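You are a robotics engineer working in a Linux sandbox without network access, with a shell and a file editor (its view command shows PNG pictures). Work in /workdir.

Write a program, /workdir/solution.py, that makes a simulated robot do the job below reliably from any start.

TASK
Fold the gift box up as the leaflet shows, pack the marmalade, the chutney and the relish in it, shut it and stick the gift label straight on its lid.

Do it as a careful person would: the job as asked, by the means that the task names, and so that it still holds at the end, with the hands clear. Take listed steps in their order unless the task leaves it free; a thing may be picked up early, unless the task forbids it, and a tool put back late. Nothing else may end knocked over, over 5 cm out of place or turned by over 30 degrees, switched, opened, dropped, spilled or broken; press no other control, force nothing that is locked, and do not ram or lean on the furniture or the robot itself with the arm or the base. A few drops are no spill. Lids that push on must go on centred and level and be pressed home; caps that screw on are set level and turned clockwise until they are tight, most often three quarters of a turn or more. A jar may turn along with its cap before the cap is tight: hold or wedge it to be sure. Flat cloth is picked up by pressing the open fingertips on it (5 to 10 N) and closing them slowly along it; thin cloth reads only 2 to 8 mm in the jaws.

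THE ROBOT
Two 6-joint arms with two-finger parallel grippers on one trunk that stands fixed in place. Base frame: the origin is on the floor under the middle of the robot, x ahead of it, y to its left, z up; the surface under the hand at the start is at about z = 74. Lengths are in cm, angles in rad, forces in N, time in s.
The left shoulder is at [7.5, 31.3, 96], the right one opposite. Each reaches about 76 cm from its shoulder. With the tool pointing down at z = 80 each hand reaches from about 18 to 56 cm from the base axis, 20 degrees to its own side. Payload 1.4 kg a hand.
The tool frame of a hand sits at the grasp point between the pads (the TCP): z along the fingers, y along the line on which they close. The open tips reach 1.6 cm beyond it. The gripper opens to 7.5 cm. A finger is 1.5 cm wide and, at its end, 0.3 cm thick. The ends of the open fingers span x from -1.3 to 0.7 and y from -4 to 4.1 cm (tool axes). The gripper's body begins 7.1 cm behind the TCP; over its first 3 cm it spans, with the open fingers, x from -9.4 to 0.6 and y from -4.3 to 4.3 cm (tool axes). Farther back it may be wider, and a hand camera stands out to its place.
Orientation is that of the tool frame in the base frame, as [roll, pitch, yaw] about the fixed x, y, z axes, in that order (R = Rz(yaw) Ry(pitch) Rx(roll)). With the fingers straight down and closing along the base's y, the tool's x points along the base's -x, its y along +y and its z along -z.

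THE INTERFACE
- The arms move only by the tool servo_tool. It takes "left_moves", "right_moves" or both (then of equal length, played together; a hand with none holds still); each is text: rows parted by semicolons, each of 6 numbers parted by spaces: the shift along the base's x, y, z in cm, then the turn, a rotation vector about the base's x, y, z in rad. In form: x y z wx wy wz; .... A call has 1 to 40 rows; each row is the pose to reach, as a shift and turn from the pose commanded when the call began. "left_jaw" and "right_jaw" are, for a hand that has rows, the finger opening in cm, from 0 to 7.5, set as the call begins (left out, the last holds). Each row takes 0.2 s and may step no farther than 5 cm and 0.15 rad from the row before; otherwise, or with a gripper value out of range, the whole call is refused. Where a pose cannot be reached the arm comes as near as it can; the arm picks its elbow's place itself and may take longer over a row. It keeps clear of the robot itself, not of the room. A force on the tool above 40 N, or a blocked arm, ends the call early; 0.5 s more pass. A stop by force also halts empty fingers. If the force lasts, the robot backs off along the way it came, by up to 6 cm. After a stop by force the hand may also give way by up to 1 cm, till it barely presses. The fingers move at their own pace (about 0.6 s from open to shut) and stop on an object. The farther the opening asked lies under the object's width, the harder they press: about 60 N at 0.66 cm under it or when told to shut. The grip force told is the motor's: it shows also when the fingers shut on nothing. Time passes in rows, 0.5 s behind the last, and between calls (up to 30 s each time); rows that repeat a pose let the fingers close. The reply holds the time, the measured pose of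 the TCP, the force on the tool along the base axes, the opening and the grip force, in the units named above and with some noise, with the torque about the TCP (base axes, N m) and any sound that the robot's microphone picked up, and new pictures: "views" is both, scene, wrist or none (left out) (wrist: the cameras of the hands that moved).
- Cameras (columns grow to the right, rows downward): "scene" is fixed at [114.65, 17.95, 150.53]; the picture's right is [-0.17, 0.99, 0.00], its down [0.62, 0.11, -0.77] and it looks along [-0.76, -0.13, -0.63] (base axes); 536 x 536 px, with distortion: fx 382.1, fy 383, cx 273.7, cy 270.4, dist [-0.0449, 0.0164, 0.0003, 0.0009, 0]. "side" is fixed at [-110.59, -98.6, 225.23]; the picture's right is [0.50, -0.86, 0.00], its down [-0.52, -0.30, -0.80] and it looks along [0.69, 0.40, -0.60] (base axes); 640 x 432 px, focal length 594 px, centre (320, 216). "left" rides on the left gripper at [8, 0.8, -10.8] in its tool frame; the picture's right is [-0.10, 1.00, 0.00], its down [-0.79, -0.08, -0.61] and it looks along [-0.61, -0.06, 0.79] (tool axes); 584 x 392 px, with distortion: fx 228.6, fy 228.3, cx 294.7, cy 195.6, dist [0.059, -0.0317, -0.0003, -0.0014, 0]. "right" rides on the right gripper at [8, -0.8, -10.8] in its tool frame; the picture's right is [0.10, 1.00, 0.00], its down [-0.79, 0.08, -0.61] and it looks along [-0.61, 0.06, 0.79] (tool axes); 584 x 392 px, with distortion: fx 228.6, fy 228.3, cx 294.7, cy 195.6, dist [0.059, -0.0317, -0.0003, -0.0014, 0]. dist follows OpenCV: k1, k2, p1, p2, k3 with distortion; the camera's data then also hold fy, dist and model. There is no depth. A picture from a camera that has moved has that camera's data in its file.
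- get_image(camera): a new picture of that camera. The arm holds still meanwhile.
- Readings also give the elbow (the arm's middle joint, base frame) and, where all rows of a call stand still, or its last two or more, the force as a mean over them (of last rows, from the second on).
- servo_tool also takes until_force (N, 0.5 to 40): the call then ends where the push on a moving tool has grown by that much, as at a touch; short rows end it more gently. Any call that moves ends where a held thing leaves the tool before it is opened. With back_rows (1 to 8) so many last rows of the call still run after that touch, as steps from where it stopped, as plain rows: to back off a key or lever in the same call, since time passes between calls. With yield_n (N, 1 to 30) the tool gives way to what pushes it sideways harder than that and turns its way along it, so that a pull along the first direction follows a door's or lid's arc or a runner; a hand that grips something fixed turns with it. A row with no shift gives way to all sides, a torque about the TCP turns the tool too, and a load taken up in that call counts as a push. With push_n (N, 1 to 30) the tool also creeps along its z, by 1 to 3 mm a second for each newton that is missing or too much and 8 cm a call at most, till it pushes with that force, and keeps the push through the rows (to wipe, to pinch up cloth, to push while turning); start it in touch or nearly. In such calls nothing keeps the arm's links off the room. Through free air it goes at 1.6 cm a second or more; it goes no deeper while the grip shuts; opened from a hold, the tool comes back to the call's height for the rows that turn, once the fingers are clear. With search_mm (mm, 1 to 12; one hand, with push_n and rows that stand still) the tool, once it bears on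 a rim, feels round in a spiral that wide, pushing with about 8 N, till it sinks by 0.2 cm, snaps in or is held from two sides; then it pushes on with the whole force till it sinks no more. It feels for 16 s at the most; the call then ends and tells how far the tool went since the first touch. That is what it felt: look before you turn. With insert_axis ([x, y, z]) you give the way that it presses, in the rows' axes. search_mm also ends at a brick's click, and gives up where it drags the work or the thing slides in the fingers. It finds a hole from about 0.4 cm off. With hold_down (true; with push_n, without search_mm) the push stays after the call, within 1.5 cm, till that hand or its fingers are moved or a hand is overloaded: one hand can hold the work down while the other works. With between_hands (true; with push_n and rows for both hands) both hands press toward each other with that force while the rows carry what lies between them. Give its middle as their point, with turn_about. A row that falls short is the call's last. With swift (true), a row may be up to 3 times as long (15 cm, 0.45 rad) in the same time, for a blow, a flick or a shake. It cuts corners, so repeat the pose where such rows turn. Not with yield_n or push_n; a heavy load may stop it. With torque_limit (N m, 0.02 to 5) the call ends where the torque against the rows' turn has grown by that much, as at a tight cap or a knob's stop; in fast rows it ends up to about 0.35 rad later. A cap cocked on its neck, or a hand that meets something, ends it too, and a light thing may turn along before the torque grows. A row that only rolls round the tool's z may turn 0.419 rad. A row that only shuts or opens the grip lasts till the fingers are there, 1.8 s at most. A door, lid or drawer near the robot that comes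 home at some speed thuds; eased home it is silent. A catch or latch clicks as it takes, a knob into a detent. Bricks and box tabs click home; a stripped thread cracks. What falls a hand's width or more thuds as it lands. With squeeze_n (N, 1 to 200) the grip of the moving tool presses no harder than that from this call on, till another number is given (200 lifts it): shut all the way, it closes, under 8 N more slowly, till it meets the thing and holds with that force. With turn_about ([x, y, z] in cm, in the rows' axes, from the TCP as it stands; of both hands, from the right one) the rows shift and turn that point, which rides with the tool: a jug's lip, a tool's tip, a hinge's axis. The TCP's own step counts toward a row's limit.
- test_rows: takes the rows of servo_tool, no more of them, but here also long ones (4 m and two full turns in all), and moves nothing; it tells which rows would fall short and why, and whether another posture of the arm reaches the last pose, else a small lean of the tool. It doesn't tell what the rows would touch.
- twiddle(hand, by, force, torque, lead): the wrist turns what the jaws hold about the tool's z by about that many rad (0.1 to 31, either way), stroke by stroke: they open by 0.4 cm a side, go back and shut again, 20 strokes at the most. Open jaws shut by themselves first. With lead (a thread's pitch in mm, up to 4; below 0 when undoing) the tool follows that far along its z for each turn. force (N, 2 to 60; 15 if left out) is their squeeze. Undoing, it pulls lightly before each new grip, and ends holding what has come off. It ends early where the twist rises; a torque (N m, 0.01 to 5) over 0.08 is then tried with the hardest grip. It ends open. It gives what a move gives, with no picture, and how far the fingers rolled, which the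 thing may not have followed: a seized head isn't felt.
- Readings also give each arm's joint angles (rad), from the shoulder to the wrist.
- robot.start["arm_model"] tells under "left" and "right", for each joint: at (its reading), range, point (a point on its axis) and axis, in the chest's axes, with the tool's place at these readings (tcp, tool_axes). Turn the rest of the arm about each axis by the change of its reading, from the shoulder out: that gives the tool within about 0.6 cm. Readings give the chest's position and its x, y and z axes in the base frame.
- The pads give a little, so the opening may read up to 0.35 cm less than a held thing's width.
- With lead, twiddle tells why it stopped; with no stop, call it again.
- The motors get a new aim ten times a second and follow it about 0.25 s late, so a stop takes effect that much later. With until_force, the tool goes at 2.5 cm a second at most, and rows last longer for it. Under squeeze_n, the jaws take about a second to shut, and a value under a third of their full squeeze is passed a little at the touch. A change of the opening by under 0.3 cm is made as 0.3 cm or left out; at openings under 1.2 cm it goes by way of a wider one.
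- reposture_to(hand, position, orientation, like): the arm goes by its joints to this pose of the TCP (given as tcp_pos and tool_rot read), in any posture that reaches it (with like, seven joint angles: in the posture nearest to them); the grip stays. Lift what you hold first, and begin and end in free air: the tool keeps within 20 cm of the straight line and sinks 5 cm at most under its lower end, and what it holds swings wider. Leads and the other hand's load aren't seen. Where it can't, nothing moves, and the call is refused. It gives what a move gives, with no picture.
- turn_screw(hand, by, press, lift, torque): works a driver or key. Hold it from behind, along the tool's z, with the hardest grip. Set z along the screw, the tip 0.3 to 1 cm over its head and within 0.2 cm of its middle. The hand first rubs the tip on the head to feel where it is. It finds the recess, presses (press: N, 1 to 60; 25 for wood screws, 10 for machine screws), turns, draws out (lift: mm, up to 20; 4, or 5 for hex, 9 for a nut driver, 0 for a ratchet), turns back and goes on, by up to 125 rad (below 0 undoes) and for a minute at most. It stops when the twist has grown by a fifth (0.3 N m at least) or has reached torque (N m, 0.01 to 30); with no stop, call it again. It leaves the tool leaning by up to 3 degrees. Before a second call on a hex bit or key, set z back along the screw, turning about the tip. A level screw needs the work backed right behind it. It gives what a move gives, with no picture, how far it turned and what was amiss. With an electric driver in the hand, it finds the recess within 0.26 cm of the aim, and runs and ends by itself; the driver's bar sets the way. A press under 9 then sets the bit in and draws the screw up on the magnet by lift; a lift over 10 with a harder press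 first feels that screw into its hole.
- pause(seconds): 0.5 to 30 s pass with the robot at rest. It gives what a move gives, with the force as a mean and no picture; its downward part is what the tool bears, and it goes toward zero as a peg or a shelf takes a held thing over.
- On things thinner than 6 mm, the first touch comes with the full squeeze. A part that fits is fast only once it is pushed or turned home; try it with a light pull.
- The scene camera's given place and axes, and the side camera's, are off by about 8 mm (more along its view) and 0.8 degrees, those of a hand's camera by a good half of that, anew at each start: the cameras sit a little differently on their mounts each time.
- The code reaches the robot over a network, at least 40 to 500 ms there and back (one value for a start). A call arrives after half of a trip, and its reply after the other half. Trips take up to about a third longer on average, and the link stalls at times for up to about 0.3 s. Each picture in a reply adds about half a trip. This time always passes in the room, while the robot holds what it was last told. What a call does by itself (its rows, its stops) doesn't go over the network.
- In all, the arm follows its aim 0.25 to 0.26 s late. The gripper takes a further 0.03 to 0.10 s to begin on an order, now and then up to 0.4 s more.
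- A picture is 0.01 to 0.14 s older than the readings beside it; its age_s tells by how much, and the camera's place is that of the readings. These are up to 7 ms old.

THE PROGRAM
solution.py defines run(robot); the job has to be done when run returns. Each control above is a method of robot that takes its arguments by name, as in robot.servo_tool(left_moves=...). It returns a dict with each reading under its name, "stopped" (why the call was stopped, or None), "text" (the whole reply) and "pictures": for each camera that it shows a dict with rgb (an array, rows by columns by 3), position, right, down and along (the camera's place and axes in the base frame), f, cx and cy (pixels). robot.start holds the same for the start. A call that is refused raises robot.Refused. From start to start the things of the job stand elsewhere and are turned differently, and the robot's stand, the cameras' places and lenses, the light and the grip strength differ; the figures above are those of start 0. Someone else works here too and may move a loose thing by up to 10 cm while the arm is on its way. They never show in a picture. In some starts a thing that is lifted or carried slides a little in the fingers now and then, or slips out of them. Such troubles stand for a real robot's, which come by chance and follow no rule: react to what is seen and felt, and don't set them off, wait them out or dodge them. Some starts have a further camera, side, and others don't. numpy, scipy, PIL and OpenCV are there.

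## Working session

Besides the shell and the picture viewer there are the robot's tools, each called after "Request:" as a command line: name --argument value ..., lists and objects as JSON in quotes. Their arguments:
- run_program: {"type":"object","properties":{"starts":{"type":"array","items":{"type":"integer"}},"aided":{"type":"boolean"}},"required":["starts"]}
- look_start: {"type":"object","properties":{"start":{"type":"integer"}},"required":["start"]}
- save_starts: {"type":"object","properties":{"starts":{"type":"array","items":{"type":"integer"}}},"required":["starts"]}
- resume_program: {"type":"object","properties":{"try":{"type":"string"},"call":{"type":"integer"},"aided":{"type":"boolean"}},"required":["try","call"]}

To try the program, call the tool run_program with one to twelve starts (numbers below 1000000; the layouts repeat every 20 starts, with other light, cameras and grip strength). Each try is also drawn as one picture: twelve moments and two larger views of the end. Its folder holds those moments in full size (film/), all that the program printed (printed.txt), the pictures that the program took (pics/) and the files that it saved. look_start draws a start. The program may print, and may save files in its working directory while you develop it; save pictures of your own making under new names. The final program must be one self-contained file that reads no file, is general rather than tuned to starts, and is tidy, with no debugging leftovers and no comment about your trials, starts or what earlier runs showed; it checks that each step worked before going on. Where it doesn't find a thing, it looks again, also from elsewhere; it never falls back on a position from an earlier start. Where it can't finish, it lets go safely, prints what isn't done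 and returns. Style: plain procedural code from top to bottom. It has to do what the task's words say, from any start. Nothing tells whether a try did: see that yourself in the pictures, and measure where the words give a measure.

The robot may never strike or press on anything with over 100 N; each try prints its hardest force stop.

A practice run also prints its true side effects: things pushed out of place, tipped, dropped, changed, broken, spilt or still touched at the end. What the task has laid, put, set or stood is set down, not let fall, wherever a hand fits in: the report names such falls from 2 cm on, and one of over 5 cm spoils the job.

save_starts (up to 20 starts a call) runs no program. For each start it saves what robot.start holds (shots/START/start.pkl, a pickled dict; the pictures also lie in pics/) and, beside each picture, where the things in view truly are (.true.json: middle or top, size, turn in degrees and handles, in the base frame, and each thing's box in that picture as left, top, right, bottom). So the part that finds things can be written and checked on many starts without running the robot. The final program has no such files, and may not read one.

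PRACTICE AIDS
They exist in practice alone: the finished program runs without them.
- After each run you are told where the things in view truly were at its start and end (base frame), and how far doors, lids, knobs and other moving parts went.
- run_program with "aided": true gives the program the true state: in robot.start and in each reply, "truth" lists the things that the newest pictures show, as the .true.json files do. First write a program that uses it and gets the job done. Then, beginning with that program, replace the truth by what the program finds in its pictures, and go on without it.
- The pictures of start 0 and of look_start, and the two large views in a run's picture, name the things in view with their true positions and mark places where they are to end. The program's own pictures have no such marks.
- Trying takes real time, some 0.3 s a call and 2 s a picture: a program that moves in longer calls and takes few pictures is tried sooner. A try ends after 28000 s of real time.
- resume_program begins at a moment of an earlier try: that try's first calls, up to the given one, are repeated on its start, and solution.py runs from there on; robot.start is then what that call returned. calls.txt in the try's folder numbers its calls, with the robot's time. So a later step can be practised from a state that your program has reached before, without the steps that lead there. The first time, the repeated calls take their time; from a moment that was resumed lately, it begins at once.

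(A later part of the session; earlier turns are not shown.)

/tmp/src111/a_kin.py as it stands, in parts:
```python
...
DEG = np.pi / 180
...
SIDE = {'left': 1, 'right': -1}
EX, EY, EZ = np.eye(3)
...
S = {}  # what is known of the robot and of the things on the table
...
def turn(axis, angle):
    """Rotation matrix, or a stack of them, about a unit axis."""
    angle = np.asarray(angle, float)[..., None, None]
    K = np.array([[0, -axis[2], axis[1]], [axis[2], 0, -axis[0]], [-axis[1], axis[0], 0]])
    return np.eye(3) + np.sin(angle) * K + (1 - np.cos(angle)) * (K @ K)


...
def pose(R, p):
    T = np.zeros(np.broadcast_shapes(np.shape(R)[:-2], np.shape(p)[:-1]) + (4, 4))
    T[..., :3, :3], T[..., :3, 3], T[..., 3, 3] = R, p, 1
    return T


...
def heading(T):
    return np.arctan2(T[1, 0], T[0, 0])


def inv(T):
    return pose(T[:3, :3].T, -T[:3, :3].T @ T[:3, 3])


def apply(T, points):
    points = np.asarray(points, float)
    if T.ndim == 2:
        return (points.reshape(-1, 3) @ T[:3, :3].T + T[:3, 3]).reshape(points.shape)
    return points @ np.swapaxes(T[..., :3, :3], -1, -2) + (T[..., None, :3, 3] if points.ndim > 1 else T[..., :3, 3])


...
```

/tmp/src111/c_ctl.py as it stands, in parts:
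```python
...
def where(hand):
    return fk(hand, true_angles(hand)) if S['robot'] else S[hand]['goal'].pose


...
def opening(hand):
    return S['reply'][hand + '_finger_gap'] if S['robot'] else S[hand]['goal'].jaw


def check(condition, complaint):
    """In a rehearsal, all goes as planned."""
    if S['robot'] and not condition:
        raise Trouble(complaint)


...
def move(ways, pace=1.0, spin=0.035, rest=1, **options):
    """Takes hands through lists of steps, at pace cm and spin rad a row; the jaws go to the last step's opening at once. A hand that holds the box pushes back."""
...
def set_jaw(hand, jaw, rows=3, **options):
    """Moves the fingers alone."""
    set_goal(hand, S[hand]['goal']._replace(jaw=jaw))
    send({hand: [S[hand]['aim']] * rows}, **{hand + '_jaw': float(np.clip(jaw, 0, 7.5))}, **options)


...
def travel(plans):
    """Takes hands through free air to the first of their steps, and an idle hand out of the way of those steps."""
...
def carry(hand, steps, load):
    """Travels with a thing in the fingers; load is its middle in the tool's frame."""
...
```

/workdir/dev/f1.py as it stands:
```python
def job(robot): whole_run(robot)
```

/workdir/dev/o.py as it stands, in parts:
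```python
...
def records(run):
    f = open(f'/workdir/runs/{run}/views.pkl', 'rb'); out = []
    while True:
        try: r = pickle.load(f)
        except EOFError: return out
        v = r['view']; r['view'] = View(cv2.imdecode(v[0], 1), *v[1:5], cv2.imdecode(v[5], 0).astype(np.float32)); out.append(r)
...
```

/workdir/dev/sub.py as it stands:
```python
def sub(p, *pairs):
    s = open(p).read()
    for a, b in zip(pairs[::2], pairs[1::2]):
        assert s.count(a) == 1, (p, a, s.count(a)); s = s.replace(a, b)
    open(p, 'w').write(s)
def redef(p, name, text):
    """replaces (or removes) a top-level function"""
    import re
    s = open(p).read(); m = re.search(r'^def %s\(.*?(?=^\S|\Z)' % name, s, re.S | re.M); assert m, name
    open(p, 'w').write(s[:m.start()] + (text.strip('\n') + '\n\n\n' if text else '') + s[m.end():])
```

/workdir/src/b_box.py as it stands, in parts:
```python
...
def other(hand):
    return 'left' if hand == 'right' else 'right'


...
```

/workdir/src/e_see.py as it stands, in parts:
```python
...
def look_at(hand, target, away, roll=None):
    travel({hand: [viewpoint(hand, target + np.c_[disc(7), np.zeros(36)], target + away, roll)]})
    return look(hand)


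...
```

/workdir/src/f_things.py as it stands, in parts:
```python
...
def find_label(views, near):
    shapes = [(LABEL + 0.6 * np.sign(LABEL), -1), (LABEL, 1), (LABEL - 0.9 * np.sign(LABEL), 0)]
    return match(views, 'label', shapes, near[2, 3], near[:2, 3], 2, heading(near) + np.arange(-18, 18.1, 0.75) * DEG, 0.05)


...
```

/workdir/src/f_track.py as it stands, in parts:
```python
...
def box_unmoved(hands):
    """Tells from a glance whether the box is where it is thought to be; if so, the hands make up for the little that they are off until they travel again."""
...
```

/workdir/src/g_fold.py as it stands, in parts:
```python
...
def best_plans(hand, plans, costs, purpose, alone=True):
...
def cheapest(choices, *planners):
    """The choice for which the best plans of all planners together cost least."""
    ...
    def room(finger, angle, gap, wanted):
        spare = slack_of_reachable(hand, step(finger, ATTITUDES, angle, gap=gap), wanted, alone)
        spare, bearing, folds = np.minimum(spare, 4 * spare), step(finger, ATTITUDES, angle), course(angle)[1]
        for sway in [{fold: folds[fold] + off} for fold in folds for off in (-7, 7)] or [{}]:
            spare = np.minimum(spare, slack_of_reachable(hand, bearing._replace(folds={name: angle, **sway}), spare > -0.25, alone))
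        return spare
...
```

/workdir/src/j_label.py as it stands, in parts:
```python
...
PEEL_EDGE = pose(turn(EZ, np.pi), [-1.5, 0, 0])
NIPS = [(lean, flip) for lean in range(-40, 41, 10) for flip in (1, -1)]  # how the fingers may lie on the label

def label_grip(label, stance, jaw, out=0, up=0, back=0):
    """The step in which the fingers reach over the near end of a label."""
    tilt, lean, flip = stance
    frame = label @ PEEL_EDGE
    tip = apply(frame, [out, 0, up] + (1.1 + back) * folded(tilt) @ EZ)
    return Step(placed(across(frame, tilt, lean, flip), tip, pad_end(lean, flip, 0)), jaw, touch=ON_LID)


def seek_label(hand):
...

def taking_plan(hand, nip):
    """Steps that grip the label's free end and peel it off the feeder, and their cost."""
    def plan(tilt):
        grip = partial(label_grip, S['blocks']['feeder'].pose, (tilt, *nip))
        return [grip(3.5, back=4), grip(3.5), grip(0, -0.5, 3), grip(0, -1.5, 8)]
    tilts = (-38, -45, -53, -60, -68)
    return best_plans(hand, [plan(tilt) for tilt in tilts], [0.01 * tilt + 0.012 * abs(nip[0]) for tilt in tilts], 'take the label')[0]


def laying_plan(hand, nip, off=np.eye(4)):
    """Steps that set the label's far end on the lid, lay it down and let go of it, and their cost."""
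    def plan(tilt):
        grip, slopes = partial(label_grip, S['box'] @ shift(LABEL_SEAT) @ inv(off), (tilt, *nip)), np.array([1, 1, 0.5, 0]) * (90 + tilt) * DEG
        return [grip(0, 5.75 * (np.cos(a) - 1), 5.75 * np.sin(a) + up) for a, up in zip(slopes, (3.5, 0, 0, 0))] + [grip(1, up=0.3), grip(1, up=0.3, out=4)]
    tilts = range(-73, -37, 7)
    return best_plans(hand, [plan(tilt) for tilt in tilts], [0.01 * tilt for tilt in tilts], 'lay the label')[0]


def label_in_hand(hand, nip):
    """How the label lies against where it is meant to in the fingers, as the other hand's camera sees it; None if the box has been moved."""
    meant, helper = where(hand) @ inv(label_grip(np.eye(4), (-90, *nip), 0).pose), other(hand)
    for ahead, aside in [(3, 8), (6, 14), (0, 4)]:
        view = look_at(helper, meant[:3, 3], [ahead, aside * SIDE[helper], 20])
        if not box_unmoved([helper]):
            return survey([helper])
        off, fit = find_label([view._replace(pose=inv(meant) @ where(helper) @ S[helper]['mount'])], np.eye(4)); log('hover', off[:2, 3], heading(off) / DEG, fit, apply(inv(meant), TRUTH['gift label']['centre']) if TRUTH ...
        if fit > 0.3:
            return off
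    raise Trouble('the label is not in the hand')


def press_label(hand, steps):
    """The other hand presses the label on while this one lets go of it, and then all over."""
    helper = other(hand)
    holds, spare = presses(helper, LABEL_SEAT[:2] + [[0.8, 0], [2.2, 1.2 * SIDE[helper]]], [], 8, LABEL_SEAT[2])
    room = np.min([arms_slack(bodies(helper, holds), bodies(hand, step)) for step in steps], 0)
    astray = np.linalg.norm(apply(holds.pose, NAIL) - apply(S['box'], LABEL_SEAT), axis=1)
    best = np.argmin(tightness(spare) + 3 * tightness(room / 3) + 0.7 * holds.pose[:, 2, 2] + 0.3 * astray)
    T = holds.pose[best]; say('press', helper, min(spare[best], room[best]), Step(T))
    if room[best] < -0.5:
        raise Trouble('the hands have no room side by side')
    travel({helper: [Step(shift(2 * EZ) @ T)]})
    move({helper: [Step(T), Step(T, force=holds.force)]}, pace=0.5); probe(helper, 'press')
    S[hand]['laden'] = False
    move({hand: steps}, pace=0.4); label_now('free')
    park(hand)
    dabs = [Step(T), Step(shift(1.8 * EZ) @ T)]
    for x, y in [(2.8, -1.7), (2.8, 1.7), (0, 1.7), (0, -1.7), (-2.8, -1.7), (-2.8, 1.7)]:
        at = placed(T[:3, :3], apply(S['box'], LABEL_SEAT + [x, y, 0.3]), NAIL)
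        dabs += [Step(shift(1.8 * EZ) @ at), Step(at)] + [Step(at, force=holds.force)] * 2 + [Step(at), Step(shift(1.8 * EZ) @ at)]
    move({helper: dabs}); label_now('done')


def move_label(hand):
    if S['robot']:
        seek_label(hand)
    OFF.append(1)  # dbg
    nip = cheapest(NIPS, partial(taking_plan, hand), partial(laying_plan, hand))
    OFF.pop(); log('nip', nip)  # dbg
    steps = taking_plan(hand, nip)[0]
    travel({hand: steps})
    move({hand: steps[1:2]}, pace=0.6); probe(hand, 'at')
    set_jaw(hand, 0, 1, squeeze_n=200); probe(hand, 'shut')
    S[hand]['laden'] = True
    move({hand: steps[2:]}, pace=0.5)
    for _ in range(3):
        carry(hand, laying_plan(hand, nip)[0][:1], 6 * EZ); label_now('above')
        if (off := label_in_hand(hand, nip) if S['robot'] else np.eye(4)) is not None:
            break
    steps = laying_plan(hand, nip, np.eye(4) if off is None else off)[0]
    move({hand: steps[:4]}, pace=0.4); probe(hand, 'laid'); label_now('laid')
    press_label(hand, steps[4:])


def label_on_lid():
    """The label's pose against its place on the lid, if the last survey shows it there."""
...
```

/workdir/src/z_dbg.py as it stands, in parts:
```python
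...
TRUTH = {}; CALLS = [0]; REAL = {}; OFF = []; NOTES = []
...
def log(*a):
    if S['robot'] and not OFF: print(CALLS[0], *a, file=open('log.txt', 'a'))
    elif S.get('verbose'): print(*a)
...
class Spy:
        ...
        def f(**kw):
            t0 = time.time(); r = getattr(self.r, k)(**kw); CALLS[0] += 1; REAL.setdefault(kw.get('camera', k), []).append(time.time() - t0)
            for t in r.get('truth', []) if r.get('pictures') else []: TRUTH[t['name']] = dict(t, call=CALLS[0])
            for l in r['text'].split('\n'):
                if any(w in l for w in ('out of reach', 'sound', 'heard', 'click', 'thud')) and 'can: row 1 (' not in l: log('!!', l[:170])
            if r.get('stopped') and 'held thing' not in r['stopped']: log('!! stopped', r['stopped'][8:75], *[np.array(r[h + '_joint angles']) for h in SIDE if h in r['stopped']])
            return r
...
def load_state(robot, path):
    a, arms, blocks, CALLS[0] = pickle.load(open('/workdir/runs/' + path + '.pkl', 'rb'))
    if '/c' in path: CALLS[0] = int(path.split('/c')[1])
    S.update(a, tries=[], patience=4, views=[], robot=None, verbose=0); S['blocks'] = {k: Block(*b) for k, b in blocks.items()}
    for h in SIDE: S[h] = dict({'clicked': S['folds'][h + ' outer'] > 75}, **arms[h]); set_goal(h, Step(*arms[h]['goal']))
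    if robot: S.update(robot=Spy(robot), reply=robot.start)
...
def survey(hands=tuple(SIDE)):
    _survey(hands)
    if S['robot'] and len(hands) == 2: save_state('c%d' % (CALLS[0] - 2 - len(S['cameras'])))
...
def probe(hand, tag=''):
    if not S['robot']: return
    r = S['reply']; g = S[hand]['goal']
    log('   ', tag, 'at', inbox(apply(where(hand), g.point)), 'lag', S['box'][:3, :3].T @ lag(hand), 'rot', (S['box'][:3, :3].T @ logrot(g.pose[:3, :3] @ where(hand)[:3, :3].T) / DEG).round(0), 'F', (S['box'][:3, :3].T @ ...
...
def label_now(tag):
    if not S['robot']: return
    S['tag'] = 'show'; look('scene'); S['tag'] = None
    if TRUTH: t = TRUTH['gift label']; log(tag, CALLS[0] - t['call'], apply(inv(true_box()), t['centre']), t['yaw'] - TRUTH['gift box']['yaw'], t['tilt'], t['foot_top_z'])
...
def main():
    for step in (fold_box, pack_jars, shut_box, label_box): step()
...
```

```bash
cd /workdir && for i in 0 1 2 3 5 6 8 9 12 16 18; do echo "== $i"; grep -E "label |nip|hover|above|laid|free|done|TROUBLE|!!| at at|shut at|labelled 0.[3-9]" runs/112_start$i/log.txt | grep -v "the label r\|move_label" | head -12 | sed -E 's/ +/ /g; s/\[ /[/g; s/ rot .* gap/ gap/; s/at \[[^]]*\] //' | cut -c1-110; done; cut -c1-400 /tmp/dryall
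```

```text
== 0
51 label 0.82715607 [0.2 0.05 0. ] 0.75
51 nip (0, -1)
53 at lag [-0.38 -0.1 -0.06] gap 3.49 0.1
54 shut lag [-0.37 -0.1 0.11] gap 0.03 60.2
58 above 0 [4.2 -2.38 7.2 ] -1.0 56 [77.7, 84.8]
63 hover [-0.7 -0.4] 0.75 0.6706523 [-0.3 -0.62 -0.33]
64 laid lag [0.1 0.21 0.06] gap 0.03 59.8
65 laid 0 [3.94 -2.48 1.5 ] -2.0 3 [74.3, 76.7]
69 free 0 [3.36 -2.55 0.4 ] -1.0 1 [74.3, 74.4]
76 done 0 [3.5 -2.5 0.3] -1.0 0 [74.3, 74.4]
83 labelled 0.6324826 [3.39 -2.42 0.3 ] -1.4999999999999967
== 1
37 label 0.8370142 [0.2 0. 0. ] 0.24999999999997158
37 nip (-40, -1)
39 at lag [0.07 0.2 -0.15] gap 3.5 0.0
40 shut lag [0.02 0.22 -0.06] gap 0.02 58.3
43 above 0 [4.37 -1.86 7.2 ] 0.0 56 [77.7, 84.7]
48 hover [-0.45 0.2 ] 3.0 0.6598274 [-0.18 0.08 -0.28]
49 laid lag [0.2 -0.05 -0.06] gap 0.02 58.0
50 laid 0 [3.6 -2.07 1.5 ] -3.0 0 [74.3, 76.6]
54 free 0 [3.09 -2.04 0.3 ] -3.0 0 [74.3, 74.4]
61 done 0 [2.99 -2.01 0.3 ] -3.0 0 [74.3, 74.4]
68 labelled 0.7455346 [3.13 -1.92 0.3 ] -3.000000000000002
== 2
51 label 0.7797326 [0.2 -0.05 0. ] 0.4999999999999716
51 nip (-20, 1)
53 at lag [0.04 0.18 0.05] gap 3.5 0.0
54 shut lag [0.09 0.24 0.12] gap 0.03 58.7
57 above 0 [4.07 -2.04 7.3 ] 1.0 56 [77.7, 84.9]
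62 hover [-2. -1.25] 11.25 0.021917224 [-0.51 0.01 -0.38]
67 hover [-1.65 0.05] 3.0 0.255371 [-0.51 0.01 -0.38]
72 hover [-2. -1.15] 11.25 0.03641016 [-0.51 0.01 -0.38]
72 ## 113s TROUBLE the label is not in the hand
81 label 0.064090684 [1.1 2.9 -5.7] -72.75000000000003
83 label -0.010833874 [3.95 -2.25 -15. ] 161.5
85 label -0.020598158 [2.6 -1.9 -9.2] 161.5
== 3
52 label 0.81932396 [0.75 -0.1 0. ] 0.75
52 nip (-20, 1)
54 at lag [0. -0.03 -0.13] gap 3.51 0.0
55 shut lag [-0.01 -0.04 -0.1 ] gap 0.02 55.9
58 above 0 [4.05 -1.58 7.2 ] 1.0 56 [77.7, 84.7]
63 hover [-0.95 0.3 ] 0.0 0.56560326 [-0.71 0.3 -0.5 ]
64 laid lag [0.02 -0.25 -0.11] gap 0.02 55.7
65 laid 0 [3.93 -2.06 1.8 ] 1.0 11 [74.3, 77.3]
69 free 0 [3.34 -2.06 0.8 ] 0.0 10 [74.3, 75.2]
76 done 0 [3.26 -2.12 0.3 ] 1.0 0 [74.3, 74.4]
85 label -0.061588887 [14.95 -29.95 7.2 ] -23.5
87 label -0.06518794 [14.85 -32. 7.2 ] -23.5
== 5
37 label 0.8396284 [0. -0.1 0. ] 0.0
37 nip (-20, 1)
39 at lag [-0.02 0.28 -0.01] gap 3.5 0.1
40 shut lag [0.01 0.27 0.11] gap 0.03 53.4
43 above 0 [4.32 -1.61 7.5 ] 1.0 56 [77.9, 85.0]
48 hover [-1.7 0.35] 0.75 0.11021911 [-0.35 0.52 -0.18]
53 hover [-0.55 0.35] -0.75 0.6689617 [-0.35 0.52 -0.18]
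54 laid lag [-0.02 0.38 0.05] gap 0.03 53.4
55 laid 0 [4. -2.57 1.6 ] 0.0 5 [74.3, 76.9]
59 free 0 [3.42 -2.63 0.4 ] 0.0 3 [74.3, 74.6]
66 done 0 [3.42 -2.63 0.3 ] 0.0 0 [74.3, 74.4]
73 labelled 0.75879943 [3.52 -2.76 0.3 ] 0.75
== 6
37 label 0.85116696 [-0.1 -0.1 0. ] -0.25
37 nip (0, -1)
39 at lag [-0.05 0.35 -0.33] gap 3.5 0.0
40 shut lag [0.08 0.39 0.01] gap 0.02 56.1
43 above 0 [3.77 -1.37 6.1 ] 2.0 41 [77.3, 83.0]
48 hover [-0.2 0.4] 3.7499999999999996 0.64924365 [0.01 0.37 -0.27]
49 laid lag [-0.09 0.26 -0.25] gap 0.02 56.6
50 laid 0 [3.85 -2.68 1.3 ] -3.0 1 [74.3, 76.2]
54 free 0 [3.55 -2.57 0.3 ] -4.0 0 [74.3, 74.4]
61 done 0 [3.55 -2.57 0.3 ] -4.0 0 [74.3, 74.4]
68 labelled 0.8286702 [3.59 -2.71 0.3 ] -3.7499999999999987
== 8
37 label 0.8523985 [0.05 0.1 0. ] 0.0
37 nip (0, 1)
39 at lag [-0.16 0.3 0.07] gap 3.49 0.0
40 shut lag [-0.26 0.33 0.25] gap 0.04 56.4
43 above 0 [3.26 -1.77 6.6 ] 1.0 47 [77.5, 83.7]
48 hover [-0.4 -0.1] 3.0 0.42092493 [-0.24 0.3 0.08]
49 laid lag [0.01 0.32 0.18] gap 0.04 55.8
50 laid 0 [3.55 -2.32 1.2 ] -4.0 0 [74.3, 76.1]
54 free 0 [3.33 -2.37 0.3 ] -4.0 0 [74.3, 74.4]
61 done 0 [3.3 -2.47 0.3 ] -4.0 0 [74.3, 74.4]
68 labelled 0.7816303 [3.22 -2.56 0.3 ] -4.500000000000001
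== 9
37 label 0.785939 [1.1 -0.25 0. ] -0.25
37 nip (30, 1)
37 take the label l 1.33 (-2.3 -34.0 8.0 z+4-8-3 x+8+4-2) (-1.8 -34.3 11.0 z+4-8-3 x+8+4-2) (-2.3 -34.0 8.0 z+
39 at lag [0.41 0.22 -0.19] gap 3.5 0.1
40 shut lag [0.41 0.42 -0.45] gap 0.02 59.9
41 lay the label l 1.42 (2.8 -2.7 5.9 z+5-4-6 x+3+8-4) (0.6 -2.7 1.4 z+5-4-6 x+3+8-4) (0.6 -2.7 1.4 z+5-4-6 x+
43 above 0 [4.04 -1.74 6.7 ] 1.0 57 [77.1, 84.3]
48 hover [-1.85 -0.05] -3.7499999999999996 0.49222004 [-0.44 0.48 -0.7 ]
48 lay the label l 1.46 (4.7 -2.6 5.9 z+5-4-6 x+2+8-4) (2.5 -2.7 1.4 z+5-4-6 x+2+8-4) (2.5 -2.7 1.4 z+5-4-6 x+
49 laid lag [-0.22 -0.19 -0.04] gap 0.02 60.1
50 laid 0 [5.27 -1.18 1.5 ] 5.0 1 [74.3, 76.6]
54 free 0 [4.87 -1.14 0.4 ] 5.0 0 [74.3, 74.4]
== 12
52 label 0.82615364 [-0.1 -0.05 0. ] 0.25
52 nip (-10, 1)
54 at lag [0.15 -0.14 0.3 ] gap 3.5 0.1
55 shut lag [0.11 -0.09 0.07] gap 0.02 59.9
58 above 0 [4.21 -2.12 6.8 ] 0.0 56 [77.3, 84.4]
63 hover [-0.15 -0.3 ] 2.2500000000000004 0.5887872 [0.04 -0.19 -0.02]
63 ## 101s TROUBLE the right hand has no room to lay the label
72 label -0.05442033 [1.7 2.1 -8.3] 9.5
74 label 0.0 [1.9 1.25 -15.6 ] 61.25
76 label -0.045390345 [0.1 2.85 -10.6 ] 70.5
78 label 0.0 [0. 1.35 -11.5 ] 61.25
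78 ## 119s TROUBLE the label is not to be found
== 16
51 label 0.8024187 [0.1 -0.05 0. ] -1.0
51 nip (-20, 1)
53 at lag [0.15 -0.15 -0.65] gap 3.48 0.1
54 shut lag [-0.1 0.08 -0.08] gap 0.0 45.0
57 above 0 [-26.44 -20.69 7.5 ] -12.0 0 [81.4, 81.6]
62 hover [-2. -1.95] -5.249999999999999 -0.006336152 [-19.45 -18.97 -24.04]
67 hover [-2. -1.45] 18.0 -0.018125597 [-19.45 -18.97 -24.04]
72 hover [-2. -1.55] 11.25 0.013178871 [-19.45 -18.97 -24.04]
72 ## 123s TROUBLE the label is not in the hand
81 label 0.8229729 [0.2 -0.1 0. ] -1.0
81 nip (-20, 1)
83 at lag [0.07 -0.12 -0.65] gap 3.48 0.0
== 18
37 label 0.842696 [-0.25 0.15 0. ] -0.25
37 nip (0, 1)
39 at lag [0.01 -0.16 -0.03] gap 3.5 0.0
40 shut lag [-0. -0.07 0.01] gap 0.03 59.9
43 above 0 [3.85 -2.39 6.4 ] 1.0 47 [77.3, 83.6]
48 hover [0.15 -0.25] 3.0 0.6699439 [-0.03 -0.22 -0.16]
49 laid lag [0.05 0.22 -0.06] gap 0.03 60.3
50 laid 0 [3.13 -2.47 1.3 ] -3.0 1 [74.3, 76.4]
54 free 0 [2.71 -2.5 0.3 ] -3.0 0 [74.3, 74.4]
61 done 0 [2.73 -2.4 0.3 ] -3.0 0 [74.3, 74.4]
68 labelled 0.7964239 [2.56 -2.38 0.3 ] -2.2500000000000004
1 OK 41s p.r; [ 34 -12 8] n0;p.l;p.l;sweep_o.r; [32 -6 24] n0;p.l;raise_b.l;e.r;e.r; [ 36 -12 8] n0;e.l;e.l; [40 -9 -8] n3;raise_s.r;close_s.r; [ 42 -18 -16] n5;raise_s.l;close_s.l;j.l;j.l;j.r; [38 0 0] n0;crease_.l;shut_li.l;_label r
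2 OK 48s p.r; [ 26 -21 -24] n4;p.l;p.r; [ 32 -12 -48] n3;p.r;sweep_o.l;raise_b.r;e.l; [ 40 -3 -16] n0;e.l;e.r;e.r; [ 42 -15 -24] n7;raise_s.l;close_s.l; [42 3 -8] n0;raise_s.r;close_s.r;j.l;j.l;j.l; [40 0 -8] n1;crease_.r;shut_li.l;_label r
3 OK 27s p.l;p.r;p.r;raise_b.r; [40 -9 -8] n0;p.l;sweep_o.l;e.l;e.l;e.r;e.r;raise_s.r;close_s.r; [ 40 -18 -24] n8;raise_s.l;close_s.l;j.l;j.l;j.r; [38 0 0] n0;crease_.l;shut_li.l;_label r
4 OK 35s p.l; [ 28 -12 -16] n0;p.r;p.r;raise_b.r; [ 40 -12 0] n0;p.l;sweep_o.l;e.l;e.l;e.r;e.r; [ 46 -12 -16] c0.1 n7;raise_s.l;close_s.l;raise_s.r;close_s.r;j.l;j.l;j.l; [38 0 0] n0;crease_.l;shut_li.l; [42 0 16] n0;_label r
5 OK 33s p.l;p.r;p.l;sweep_o.r;p.l;raise_b.l;e.l;e.r;e.r; [40 0 0] n0;e.l;raise_s.l;close_s.l;raise_s.r;close_s.r;j.l;j.l;j.l;crease_.l;shut_li.l;_label r
6 OK 37s p.l;p.r;p.l;sweep_o.l; [34 0 32] n0;p.l;raise_b.l;e.l;e.r;e.r; [40 0 0] n0;e.l;raise_s.l;close_s.l;raise_s.r;close_s.r;j.l;j.l;j.l;crease_.l;shut_li.l;_label r
7 OK 35s p.l;p.r;p.l;p.r;raise_b.r; [40 -9 -8] n0;sweep_o.l;e.l;e.l;e.r;e.r;raise_s.l;close_s.l; [40 3 0] n0;raise_s.r;close_s.r;j.l;j.l;j.l;crease_.l;shut_li.l;_label r
8 OK 38s p.l;p.r;p.l;sweep_o.l; [34 -3 24] n0;p.l;raise_b.l;e.l;e.r;e.r; [40 -3 0] n0;e.l;raise_s.l;close_s.l;raise_s.r;close_s.r;j.l;j.l;j.l;crease_.l;shut_li.l; [42 0 16] n1;_label r
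9 OK 33s p.l;p.r;p.l;sweep_o.l;p.l; [34 0 16] n0;raise_b.l;e.l;e.l;e.r;e.r; [ 36 -9 -16] n2;raise_s.l;close_s.l; [40 6 0] n0;raise_s.r;close_s.r;j.l;j.l;j.l;crease_.r;shut_li.l;_label l
10 OK 30s p.l;p.r;p.l;sweep_o.l;p.l;raise_b.l;e.l;e.l;e.r;e.r; [40 -6 0] n0;raise_s.l;close_s.l;raise_s.r;close_s.r;j.l;j.l;j.l;crease_.l;shut_li.l; [42 0 16] n1;_label r
11 OK 34s p.l;p.r;p.l;sweep_o.l; [ 34 0 -32] n0;p.r;raise_b.r;e.l;e.l;e.r; [40 0 0] n0;e.r;raise_s.r;close_s.r; [40 -6 0] n0;raise_s.l;close_s.l;j.l;j.l;j.l;crease_.l;shut_li.l;_label r
12 OK 30s p.l; [30 0 -8] n0;p.r;p.r;raise_b.r; [40 -3 -8] n0;p.l;sweep_o.l;e.l;e.l;e.r; [40 0 0] n0;e.r;raise_s.l;close_s.l;raise_s.r;close_s.r;j.l;j.l;j.l;crease_.l;shut_li.l; [42 0 16] n1;_label r
13 OK 29s p.l;p.r;p.l;sweep_o.l;p.r;raise_b.r;e.l;e.l;e.r;e.r;raise_s.l;close_s.l; [40 6 0] n0;raise_s.r;close_s.r;j.l;j.l; [ 36 9 -16] n8;j.l; [38 0 0] n0;crease_.l;shut_li.l;_label r
14 OK 42s p.r; [32 -9 0] n0;p.l; [32 -9 24] n0;p.r;sweep_o.r;p.l;raise_b.l;e.l;e.r;e.r; [38 -9 8] n0;e.l; [ 38 -12 -16] n5;raise_s.l;close_s.l; [42 6 0] n0;raise_s.r;close_s.r;j.l;j.l;j.l;crease_.r;shut_li.l;_label r
15 OK 52s p.r; [ 30 -15 -16] n0;p.l;p.r;raise_b.r; [ 38 -15 0] n2;p.l;sweep_o.l;e.l;e.r;e.r; [38 -9 16] n1;e.l; [40 -9 8] c0.1 n0;raise_s.l;close_s.l;raise_s.r;close_s.r; [34 -3 8] n6;j.l;j.l;j.l;crease_.l;shut_li.l; [40 -6 24] n0;_label r
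16 OK 51s p.r; [ 30 -12 -32] n4;p.l;p.l;p.r;raise_b.r; [ 40 -9 -24] n0;sweep_o.l;e.l;e.l;e.r;e.r; [ 38 -15 -8] c0.1 n2;raise_s.l;close_s.l; [40 0 0] n0;raise_s.r;close_s.r;j.l;j.l;j.l;crease_.l;shut_li.l; [42 0 16] n0;_label r
17 OK 47s p.l;p.r;p.r;sweep_o.l; [ 34 -12 -24] n0;p.r;raise_b.r;e.l;e.l;e.r; [ 38 -12 0] n0;e.r; [ 38 -15 -16] n4;raise_s.l;close_s.l; [40 -3 0] n0;raise_s.r;close_s.r;j.l;j.l;j.l;crease_.l;shut_li.l;_label r
18 OK 63s p.l;p.r;p.l;sweep_o.l; [ 32 -15 -8] n0;p.r;raise_b.r;e.l;e.l;e.r;e.r; [36 -3 0] c0.0 n74;raise_s.r;close_s.r; [ 34 -15 -8] c0.1 n3;raise_s.l;close_s.l;j.l;j.l;j.l;crease_.l;shut_li.l; [38 -6 16] n0;_label r
19 OK 32s p.r; [32 0 8] n0;p.l;p.l;raise_b.l; [40 -3 -8] n0;p.l;sweep_o.l;e.l;e.l;e.r;e.r;raise_s.l;close_s.l; [40 6 0] n0;raise_s.r;close_s.r;j.l;j.l;j.l;crease_.r;shut_li.l; [42 0 16] n1;_label r
```

```bash
cd /workdir && grep -h "press at" runs/112_start*/log.txt | sed 's/.*gap//' | tr '\n' ';'; grep -E "take the|at at|shut at|tight" runs/112_start16/log.txt | cut -c1-200 | head -9; grep -h "labelled" runs/112_start3/log.txt | cut -c1-80; grep -h -B1 -A1 "tight" runs/112_start12/log.txt | cut -c1-150 | head; sed -n '/^def viewpoint/,/^def sight/p' src/e_see.py | head -40; cat dev/sv.py
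```

```text
 0.0 45.8; 0.0 41.3; 0.0 46.7; 0.0 35.8; 0.0 40.7; 0.0 43.2; 0.0 42.9; 0.0 43.1;35 no room: the right hand has no room to take the label
51   take the label r 1.84 (-28.5 -20.0 8.5 z+6+2-7 x+0+9+2) (-28.0 -20.1 11.5 z+6+2-7 x+0+9+2) (-28.5 -20.0 8.5 z+6+2-7 x+0+9+2)
53     at at [-28.63 -19.85   9.18] lag [ 0.15 -0.15 -0.65] rot [-1.  0.  1.] F [-3.  1.  4.] gap 3.48 0.1
54     shut at [-28.38 -20.08   8.61] lag [-0.1   0.08 -0.08] rot [-0. -0.  0.] F [-2.  0.  3.] gap 0.0 45.0
81   take the label r 1.83 (-28.4 -20.1 8.5 z+6+2-7 x+0+9+2) (-27.9 -20.2 11.5 z+6+2-7 x+0+9+2) (-28.4 -20.1 8.5 z+6+2-7 x+0+9+2)
83     at at [-28.5  -19.97   9.18] lag [ 0.07 -0.12 -0.65] rot [-1. -0.  1.] F [-2. -1.  5.] gap 3.48 0.0
84     shut at [-28.41 -20.27   8.63] lag [-0.02  0.18 -0.1 ] rot [ 0. -0.  1.] F [-1. -0.  2.] gap 0.0 45.2
111   take the label r 1.80 (-28.5 -20.0 8.5 z+6+2-7 x+0+9+2) (-28.1 -20.1 11.5 z+6+2-7 x+0+9+2) (-28.5 -20.0 8.5 z+6+2-7 x+0+9+2)
113     at at [-28.78 -19.87   9.17] lag [ 0.23 -0.13 -0.64] rot [-1.  0.  1.] F [-2.  0.  5.] gap 3.48 0.0
35 labelled 0.0 [ 1.28 -4.44  0.3 ] -18.0
50 labelled -0.08285714 [ 0.18 -1.92  0.3 ] 2.2499999999999996
83 labelled 0.0850961 [ 3.2  -1.97  0.3 ] 1.5000000000000044
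98 labelled 0.026057485 [ 3.19 -1.72  0.3 ] 6.0
113 labelled 0.043810125 [ 3.14 -1.9   0.3 ] 1.4999999999999962
56   lay the label r -0.30 (3.0 -1.6 5.8 z+5+2-7 x-1+9+1) (0.8 -1.6 1.2 z+5+2-7 x-1+9+1) (0.8 -1.6 1.2 z+5+2-7 x-1+9+1)
56   tight: step 5 of 6 trunk#63 -0.30
58 above 0 [ 4.21 -2.12  6.8 ] 0.0 56 [77.3, 84.4]
--
63   lay the label r -0.62 (3.2 -1.3 5.8 z+6+1-7 x-1+9+1) (0.9 -1.2 1.2 z+6+1-7 x-1+9+1) (0.9 -1.2 1.2 z+6+1-7 x-1+9+1)
63   tight: step 5 of 6 trunk#63 -0.62
63 ## 101s TROUBLE the right hand has no room to lay the label
def viewpoint(hand, targets, eye, roll=None):
    """A step that has a hand's camera at about eye, with the targets in its picture and clear of the fingers; roll is a wish for the last joint."""
    eyes = eye + np.mgrid[-9:10:3, -9:10:4.5, -4:9:4].reshape(3, -1, 1).transpose(1, 2, 0)
    along = unit(unit(targets - eyes).mean(1, keepdims=True))
    sideways = unit(np.cross(along, EX + 0.01 * EY))
    turns = np.concatenate([turn(EZ, np.arange(0, 360, 20) * DEG) @ turn(EY, pitch * DEG) for pitch in (18, 27)])
    poses = placed(np.stack([np.cross(sideways, along), sideways, along], -1) @ turns, eyes, S[hand]['mount'][:3, 3]).reshape(-1, 4, 4)
    cameras, (q, margin), now = poses @ S[hand]['mount'], ik(hand, poses), ik(hand, where(hand))[0]
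    x, y, z = np.moveaxis(apply(np.linalg.inv(cameras), targets), -1, 0)
    lost = ((abs(x) > 1.2 * z) | (y < -0.8 * z) | (y > 0.33 * z)).mean(1) + 0.5 * ((abs(x) < 0.6 * z) & (y > -0.1 * z)).mean(1)
    costs = np.linalg.norm(cameras[:, :3, 3] - eye, axis=1) + 80 * lost + 999 * (margin < 0.13) + (3 * np.linalg.norm(q - now, axis=1) + 2 * abs(q[:, 5]) if roll is None else 12 * abs(q[:, 5] - roll))
    steps = Step(poses[np.argsort(costs)[:500]], S[hand]['goal'].jaw)
    roomy = slack_of_reachable(hand, steps) > 1.2
    return steps._replace(pose=steps.pose[roomy.argmax()]) if roomy.any() else parked(hand)


def look_at(hand, target, away, roll=None):
    travel({hand: [viewpoint(hand, target + np.c_[disc(7), np.zeros(36)], target + away, roll)]})
    return look(hand)


def look_round_blank(higher):
    """Looks at the flat blank from many places; gives the views with their joint angles, and each hand's sights of the blank."""
    target, looks, sights = apply(S['box'], [4, 0, 0]), [], {hand: [] for hand in SIDE}
    for hand, s in SIDE.items():
        for x, y, z, roll in [(8, 24, 22, -1.6), (-6, 10, 32, -0.9), (6, 8, 28, 0), (-8, 16, 24, 0.6), (-4, 4, 30, 1.5), (4, 20, 28, 1.3)]:
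            looks.append((look_at(hand, target, [x, s * y, z + higher], roll), true_angles(hand)))
            if sight := sight_blank(looks[-1][0]):
                sights[hand].append((true_angles(hand), *sight))
        park(hand)
    return looks, sights


def calibrate_arms():
    """Finds the flat blank, learns the errors of the arms from looks at it, and gives those views."""
    views = [view_of(*item) for item in S['robot'].start['pictures'].items()]
    given = {hand: {key: S[hand][key] for key in ('offset', 'base', 'stand', 'mount')} for hand in SIDE}
    for higher in (0, 3, 6):
        S['box'], fit = match(views, 'card', [(OUTLINE, 1)], TABLE, (40, 0), 45, np.arange(-90, 91, 3) * DEG)
        S['blocks'] = {'things': Block(np.eye(4), [0, -99, 0], [99, 99, TABLE + 8]),
# python3 dev/sv.py run from to [names] : montage of recorded views with the believed box drawn
import sys; sys.path.insert(0, '/workdir')
exec(open('dev/o.py').read())
ims = []
for a in sys.argv[1:]:
    run, lo, hi, *names = a.split(':')
    for r in records(run.replace('_', '_start')):
        v = r['view']
        if int(lo) <= r['call'] <= int(hi) and (not names or v.name[:2] in names[0]):
            S.update(box=r['box'], folds=r['folds']); k = 1 if v.name in SIDE else 3
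            im = around(v, r['box'], overlay(v, k) if 'o' in names[1:] else cv2.resize(v.rgb, None, fx=k, fy=k, interpolation=cv2.INTER_CUBIC), k)
            cv2.putText(im, '%s %d %s' % (run, r['call'], v.name), (4, 14), 0, 0.5, (255, 255, 0), 1); ims.append(im)
mont(ims, 'v/a.png', min(len(ims), 3), 1)
```

```bash
cd /workdir && python3 dev/sv.py 112_2:58:70:le 112_3:80:81 112_16:51:51 
```

```text
(no output)
```

View /workdir/v/a.png

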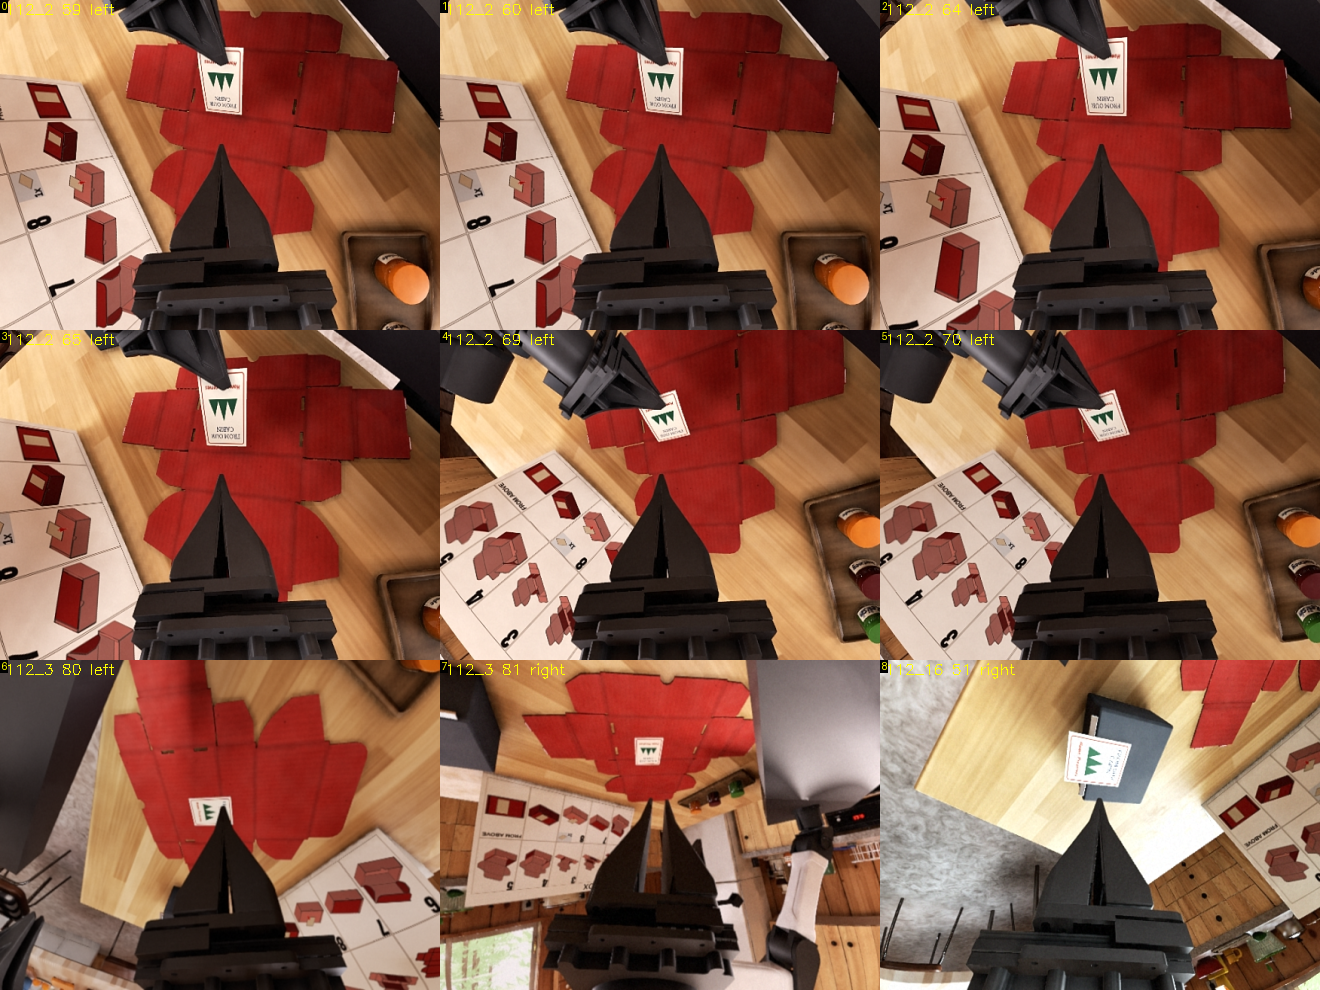

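```bash
cd /workdir && sed -n '1,/^def edge_samples/p' src/e_see.py | head -90
```

```text
# ---------------------------------------------------------------- finding things

def rectangle(low_x, high_x, half):
    return np.array([(low_x, -half), (low_x, half), (high_x, half), (high_x, -half)])


def disc(radius, middle=(0, 0)):
    return radius * turn(EZ, np.arange(0, 360, 10) * DEG)[:, :2, 0] + middle


def hull(points):
    return cv2.convexHull(np.float32(points[:, :2]), clockwise=True)[:, 0].astype(float)


def hues(view):
    """The smoothed picture and its redness."""
    rgb = cv2.GaussianBlur(view.rgb.astype(np.float32), (0, 0), 0.6)
    return rgb, (rgb[..., 0] - rgb[..., 1]) / (rgb[..., 0] + rgb[..., 1] + 25)


def likeness(view, thing):
    """How much each pixel has the colour of a thing, from -1 to 1."""
    rgb, red = hues(view)
    r, g, b = np.moveaxis(rgb, -1, 0)
    pale = (b + 10) / (g + 10)
    table = np.median(np.r_[pale[(red > 0.03) & (red < 0.15) & (g > 130)], 0.7])
    white = (pale - table) / max(0.98 - table, 0.1)
    tests = {'card': [np.where((red > 0.2) & (g - b < 0.17 * (r - b) + 4), 6 * red - 1.2, np.where((red > 0.03) & (g > 70), -1, -0.1))],
             'tray': [(150 - r) / 40, (r - b - 15) / 10],
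             'marmalade': [(r - b - 100) / 30, (g - b - 30) / 20],
             'chutney': [(red - 0.16) / 0.08, (0.25 * (r - b) - g + b) / 6],
             'relish': [(g - r) / 15],
             'label': [(white - 0.6) / 0.17, (g - 150) / 30],
             'feeder': [np.clip((white - 0.47) / 0.27, 0, 1) * (g - 140) / 40],
             'leaflet': [(pale - 0.79 - 0.15 * np.log((g + 10) / 170)) / 0.07, (g - 60) / 20]}
    return np.clip(np.min(tests[thing], 0), -1, 1).astype(np.float32)


def match(views, thing, shapes, level, around, spread, yaws, grain=0.5):
    """The level pose near a point at which weighted shapes best cover a thing's colour in the views, and how well they do, up to 1."""
    reach = int(max(np.linalg.norm(corners, axis=1).max() for corners, _ in shapes) / grain) + 2
    steps = grain * np.arange(-reach - int(spread / grain), reach + int(spread / grain) + 1)
    ground = np.dstack(np.meshgrid(around[0] + steps, around[1] + steps, level))
    votes, counts = np.zeros((2, len(steps), len(steps)), np.float32)
    for view in views:
        pixels = project(view, ground)
        seen = in_picture(view, pixels) * sample(view.clear, pixels)
        votes += seen * sample(likeness(view, thing), pixels)
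        counts += seen
    found, votes = [], cv2.GaussianBlur(votes / np.maximum(counts, 1), (0, 0), 0.12 / grain)
    for yaw in yaws:
        pattern = np.zeros((2 * reach + 1,) * 2, np.float32)
        for corners, weight in shapes:
            cv2.fillPoly(pattern, [np.round(16 * (corners @ turn(EZ, yaw)[:2, :2].T / grain + reach)).astype(np.int32)], weight, shift=4)
        _, best, _, at = cv2.minMaxLoc(cv2.matchTemplate(votes, pattern, cv2.TM_CCORR))
        found.append((pose(turn(EZ, yaw), ground[at[1] + reach, at[0] + reach]), best / np.abs(pattern).sum()))
    return max(found, key=lambda one: one[1])


HALF = [(-11.1, 0), (-11.4, .7), (-12.1, 1.0), (-12.09, 9.5), (-11.88, 9.5), (-11.73, 12.16), (-10.29, 14.7), (-6.5, 14.7), (-6.1, 14.25), (-5.78, 14.25),
        (-5.78, 16.33), (-5.38, 16.33), (-5.38, 17), (-5.08, 23.2), (5.08, 23.2), (5.38, 17), (5.38, 16.33), (5.78, 16.33), (5.78, 14.25), (6.1, 14.25), (6.5, 14.7), (10.29, 14.7),
        (11.75, 12.16), (11.9, 9.5), (12.13, 9.5), (12.45, 8.72), (12.78, 10.45), (13.88, 11.94), (15.37, 13.19), (16.98, 14.25), (20.42, 14.25), (22.38, 8.72), (23.13, 8.72),
        (23.13, 8.25), (26.9, 8.25), (27.9, 7.98), (28.63, 7.25), (28.89, 6.25), (28.89, 0)]
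OUTLINE = np.array(whole(HALF))


def edge_samples(corners, gap=0.6, least=1.2, trim=0.35):
```

```bash
cd /workdir && cat > /tmp/e.py <<'EOF'
exec(open('dev/sub.py').read())
sub('src/e_see.py', "'label': [(white - 0.6) / 0.17, (g - 150) / 30],", "'label': [(b / (cv2.dilate(b, np.ones((31, 31))) + 1) - 0.76) / 0.1, (g - 110) / 30],")
redef('src/j_label.py', 'taking_plan', '''def taking_plan(hand, nip):
    """Steps that grip the label's free end and peel it off the feeder, and their cost."""
    def plan(tilt):
        grip, jaw = partial(label_grip, S['blocks']['feeder'].pose, (tilt, *nip)), 1.7 + 5.5 * np.cos(tilt * DEG)
        return [grip(jaw, back=4), grip(jaw, back=np.interp(tilt, [-60, -38], [0, -0.4])), grip(0, -0.5, 3), grip(0, -1.5, 8)]
    tilts = np.array([-38, -45, -53, -60, -68])
    return best_plans(hand, [plan(tilt) for tilt in tilts], 0.0008 * (tilts + 75) ** 2 + 0.012 * abs(nip[0]), 'take the label')[0]
''')
redef('src/j_label.py', 'label_in_hand', '''def label_slip(hand, nip):
    """How the label has slid in the fingers, if the other hand's camera plainly shows that it has."""
    meant, helper = where(hand) @ inv(label_grip(np.eye(4), (-90, *nip), 0).pose), other(hand)
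    view = look_at(helper, meant[:3, 3], S['box'][:3, :3] @ [4, 2 * SIDE[helper], 20])
    off, fit = find_label([view._replace(pose=inv(meant) @ view.pose)], np.eye(4)); log('hover', off[:2, 3], heading(off) / DEG, fit, apply(inv(meant), TRUTH['gift label']['centre']) if TRUTH else '')
    return off if fit > 0.5 and (abs(heading(off)) > 6 * DEG or abs(off[1, 3]) > 1.4) else np.eye(4)
''')
redef('src/j_label.py', 'move_label', '''def move_label(hand):
    if S['robot']:
        seek_label(hand)
    OFF.append(1)  # dbg
    nip = cheapest(NIPS, partial(taking_plan, hand), partial(laying_plan, hand))
    OFF.pop(); log('nip', nip)  # dbg
    take, lay = taking_plan(hand, nip)[0], laying_plan(hand, nip)[0]
    travel({hand: take})
    move({hand: take[1:2]}, pace=0.6); probe(hand, 'at')
    set_jaw(hand, 0, 1, squeeze_n=200); probe(hand, 'shut')
    gap, S[hand]['laden'] = opening(hand), True
    move({hand: take[2:]}, pace=0.5); probe(hand, 'peeled')
    check(gap + opening(hand) > 0.015, 'the label is not in the hand')
    carry(hand, lay[:1], 6 * EZ); label_now('above')
    slip = label_slip(hand, nip) if S['robot'] else np.eye(4)
    if not box_unmoved([other(hand)]) or slip[:2, 1:].any(where=[[True] * 3, [False, True, True]]):
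        survey([other(hand)])
        lay = laying_plan(hand, nip, slip)[0]
        carry(hand, lay[:1], 6 * EZ)
    move({hand: lay[:4]}, pace=0.4); probe(hand, 'laid'); label_now('laid')
    press_label(hand, lay[4:])
''')
sub('src/j_label.py', "    return off if fit > 0.5 and (abs(heading(off)) > 6 * DEG or abs(off[1, 3]) > 1.4) else np.eye(4)", "    return off if fit > 0.5 and (abs(heading(off)) > 6 * DEG or abs(off[1, 3]) > 1.4) else NO_SLIP",
 "if S['robot'] else np.eye(4)\n    if not box_unmoved([other(hand)]) or slip[:2, 1:].any(where=[[True] * 3, [False, True, True]]):", "if S['robot'] else NO_SLIP\n    if slip is not NO_SLIP or not box_unmoved([other(hand)]):",
 "def laying_plan(hand, nip, off=np.eye(4)):", "def laying_plan(hand, nip, slip=NO_SLIP):", "@ inv(off), (tilt", "@ inv(slip), (tilt",
 "NIPS = [", "NO_SLIP = np.eye(4)\nNIPS = [", "    if room[best] < -0.5:", "    if room[best] < (-1.3 if S['robot'] else -0.5):")
EOF
python3 /tmp/e.py; ./mk dev/f1.py; cat > dev/t7.py <<'EOF'
import sys; sys.path.insert(0, '/workdir')
exec(open('dev/o.py').read())
for d in sorted(glob.glob('runs/%s_start*' % sys.argv[1])):
    out = []; last = None
    for r in records(d[5:]):
        v = r['view']; t = r['truth'].get('gift label')
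        if v.name not in SIDE or not r['note'] or 'label' not in r['note'][0] or not t or t['tilt'] > 3: continue
        T = pose(turn(EZ, (t['yaw'] + 90) * DEG), t['centre']); on = t['centre'][2] < 81.2
        if (r['tag'] == 'look_at') == on or np.linalg.norm(v.pose[:3, 3] - T[:3, 3]) > (55 if on else 26): continue
        L, fit = find_label([v], T); e = inv(T) @ L
        out.append('%s%.2f(%.1f %.1f %.0f)' % ('FL'[on], fit, *e[:2, 3], heading(e) / DEG))
    print(d[14:], *out[:5])
EOF
python3 dev/t7.py 112; python3 dev/t7.py 111
```

```text
0 F0.76(0.1 0.2 0) L0.38(-0.1 0.3 -2) L0.67(-0.1 0.2 -2)
1 F0.75(0.2 0.1 -0) L0.64(-0.2 0.2 -1) L0.81(0.2 0.4 1)
12 F0.68(-0.2 0.1 1)
15
16 F0.79(0.1 -0.1 -1) F0.74(0.1 -0.2 -1) F0.77(-0.0 -0.1 -1) F0.78(0.1 -0.2 -1)
18 F0.69(-0.3 0.1 1) L0.79(-0.2 -0.1 -1) L0.76(0.0 0.0 -1)
2 F0.77(0.2 0.1 1)
3 F0.72(0.6 -0.5 0) L0.48(0.1 -0.0 -2) L0.59(-0.2 -0.1 -2) L0.45(0.0 0.1 1) L0.64(-0.2 -0.2 1)
5 F0.75(-0.0 -0.1 -1) L0.36(-0.3 -0.0 -2) L0.63(0.1 -0.4 -0)
6 F0.80(-0.1 -0.1 0) L0.73(0.1 -0.0 -0) L0.73(0.0 -0.0 -0)
8 F0.74(0.1 0.1 0) L0.75(-0.1 -0.4 0) L0.66(-0.1 -0.1 0)
9 F0.69(1.2 0.2 1) L0.55(0.2 -0.1 -1) L0.67(0.2 -0.0 1)
20
21 F0.83(0.1 0.4 1) F0.81(0.2 0.4 1) F0.81(0.1 0.3 2) F0.80(0.2 0.3 2)
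22
23
24
25
27
30
31
33
34
39
```

```bash
cd /workdir && python3 - <<'EOF'
exec(open('dev/sub.py').read())
sub('src/j_label.py', "not box_unmoved([other(hand)]):", "not box_unmoved(SIDE):")
EOF
./mk dev/f1.py; cat > dev/dry2.py <<'EOF'
import sys; sys.path.insert(0, '/workdir')
args = sys.argv[1:]; __name__ = 'x'
exec(open('dev/dry.py').read())
for a in args:
    load_state(None, a); NOTES[:] = ['x x']; t = time.time(); e = 'OK'
    try: main()
    except Trouble as x: e = 'FAIL %s / %s' % (x, S['why'])
    print(a, e, '%.0fs' % (time.time() - t), ';'.join(' '.join(n.split()) for n in NOTES[1:9]), flush=True)
EOF
export OMP_NUM_THREADS=1; timeout 250 python3 dev/dry2.py 111_start20/c211 111_start24/c762 111_start21/c667 > /tmp/a 2>&1 & timeout 250 python3 dev/dry2.py 111_start23/c793 111_start23/c885 2>&1 | tail -5; wait; tail -5 /tmp/a
```

```text
111_start23/c793 OK 12s fold_ear r rfe;fold_ear r rbe;raise_side r;close_side r;pack_jar l marmalade;pack_jar l chutney;pack_jar l relish;move [38 0 0] c0.8 n0
111_start23/c885 OK 17s fold_ear r rfe;fold_ear r rbe;move [42 6 16] c0.8 n2;pull_side_up r;close_side r;pack_jar l marmalade;pack_jar l chutney;pack_jar l relish
111_start20/c211 OK 32s raise_back l;fold_ear l lfe;fold_ear l lbe;fold_ear r rbe;move [38 0 8] c0.8 n0;fold_ear r rfe;move [40 -6 8] c0.8 n0;raise_side l
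111_start24/c762 OK 2s move [42 0 16] c0.8 n0;move_label r
111_start21/c667 OK 1s move_label r
```

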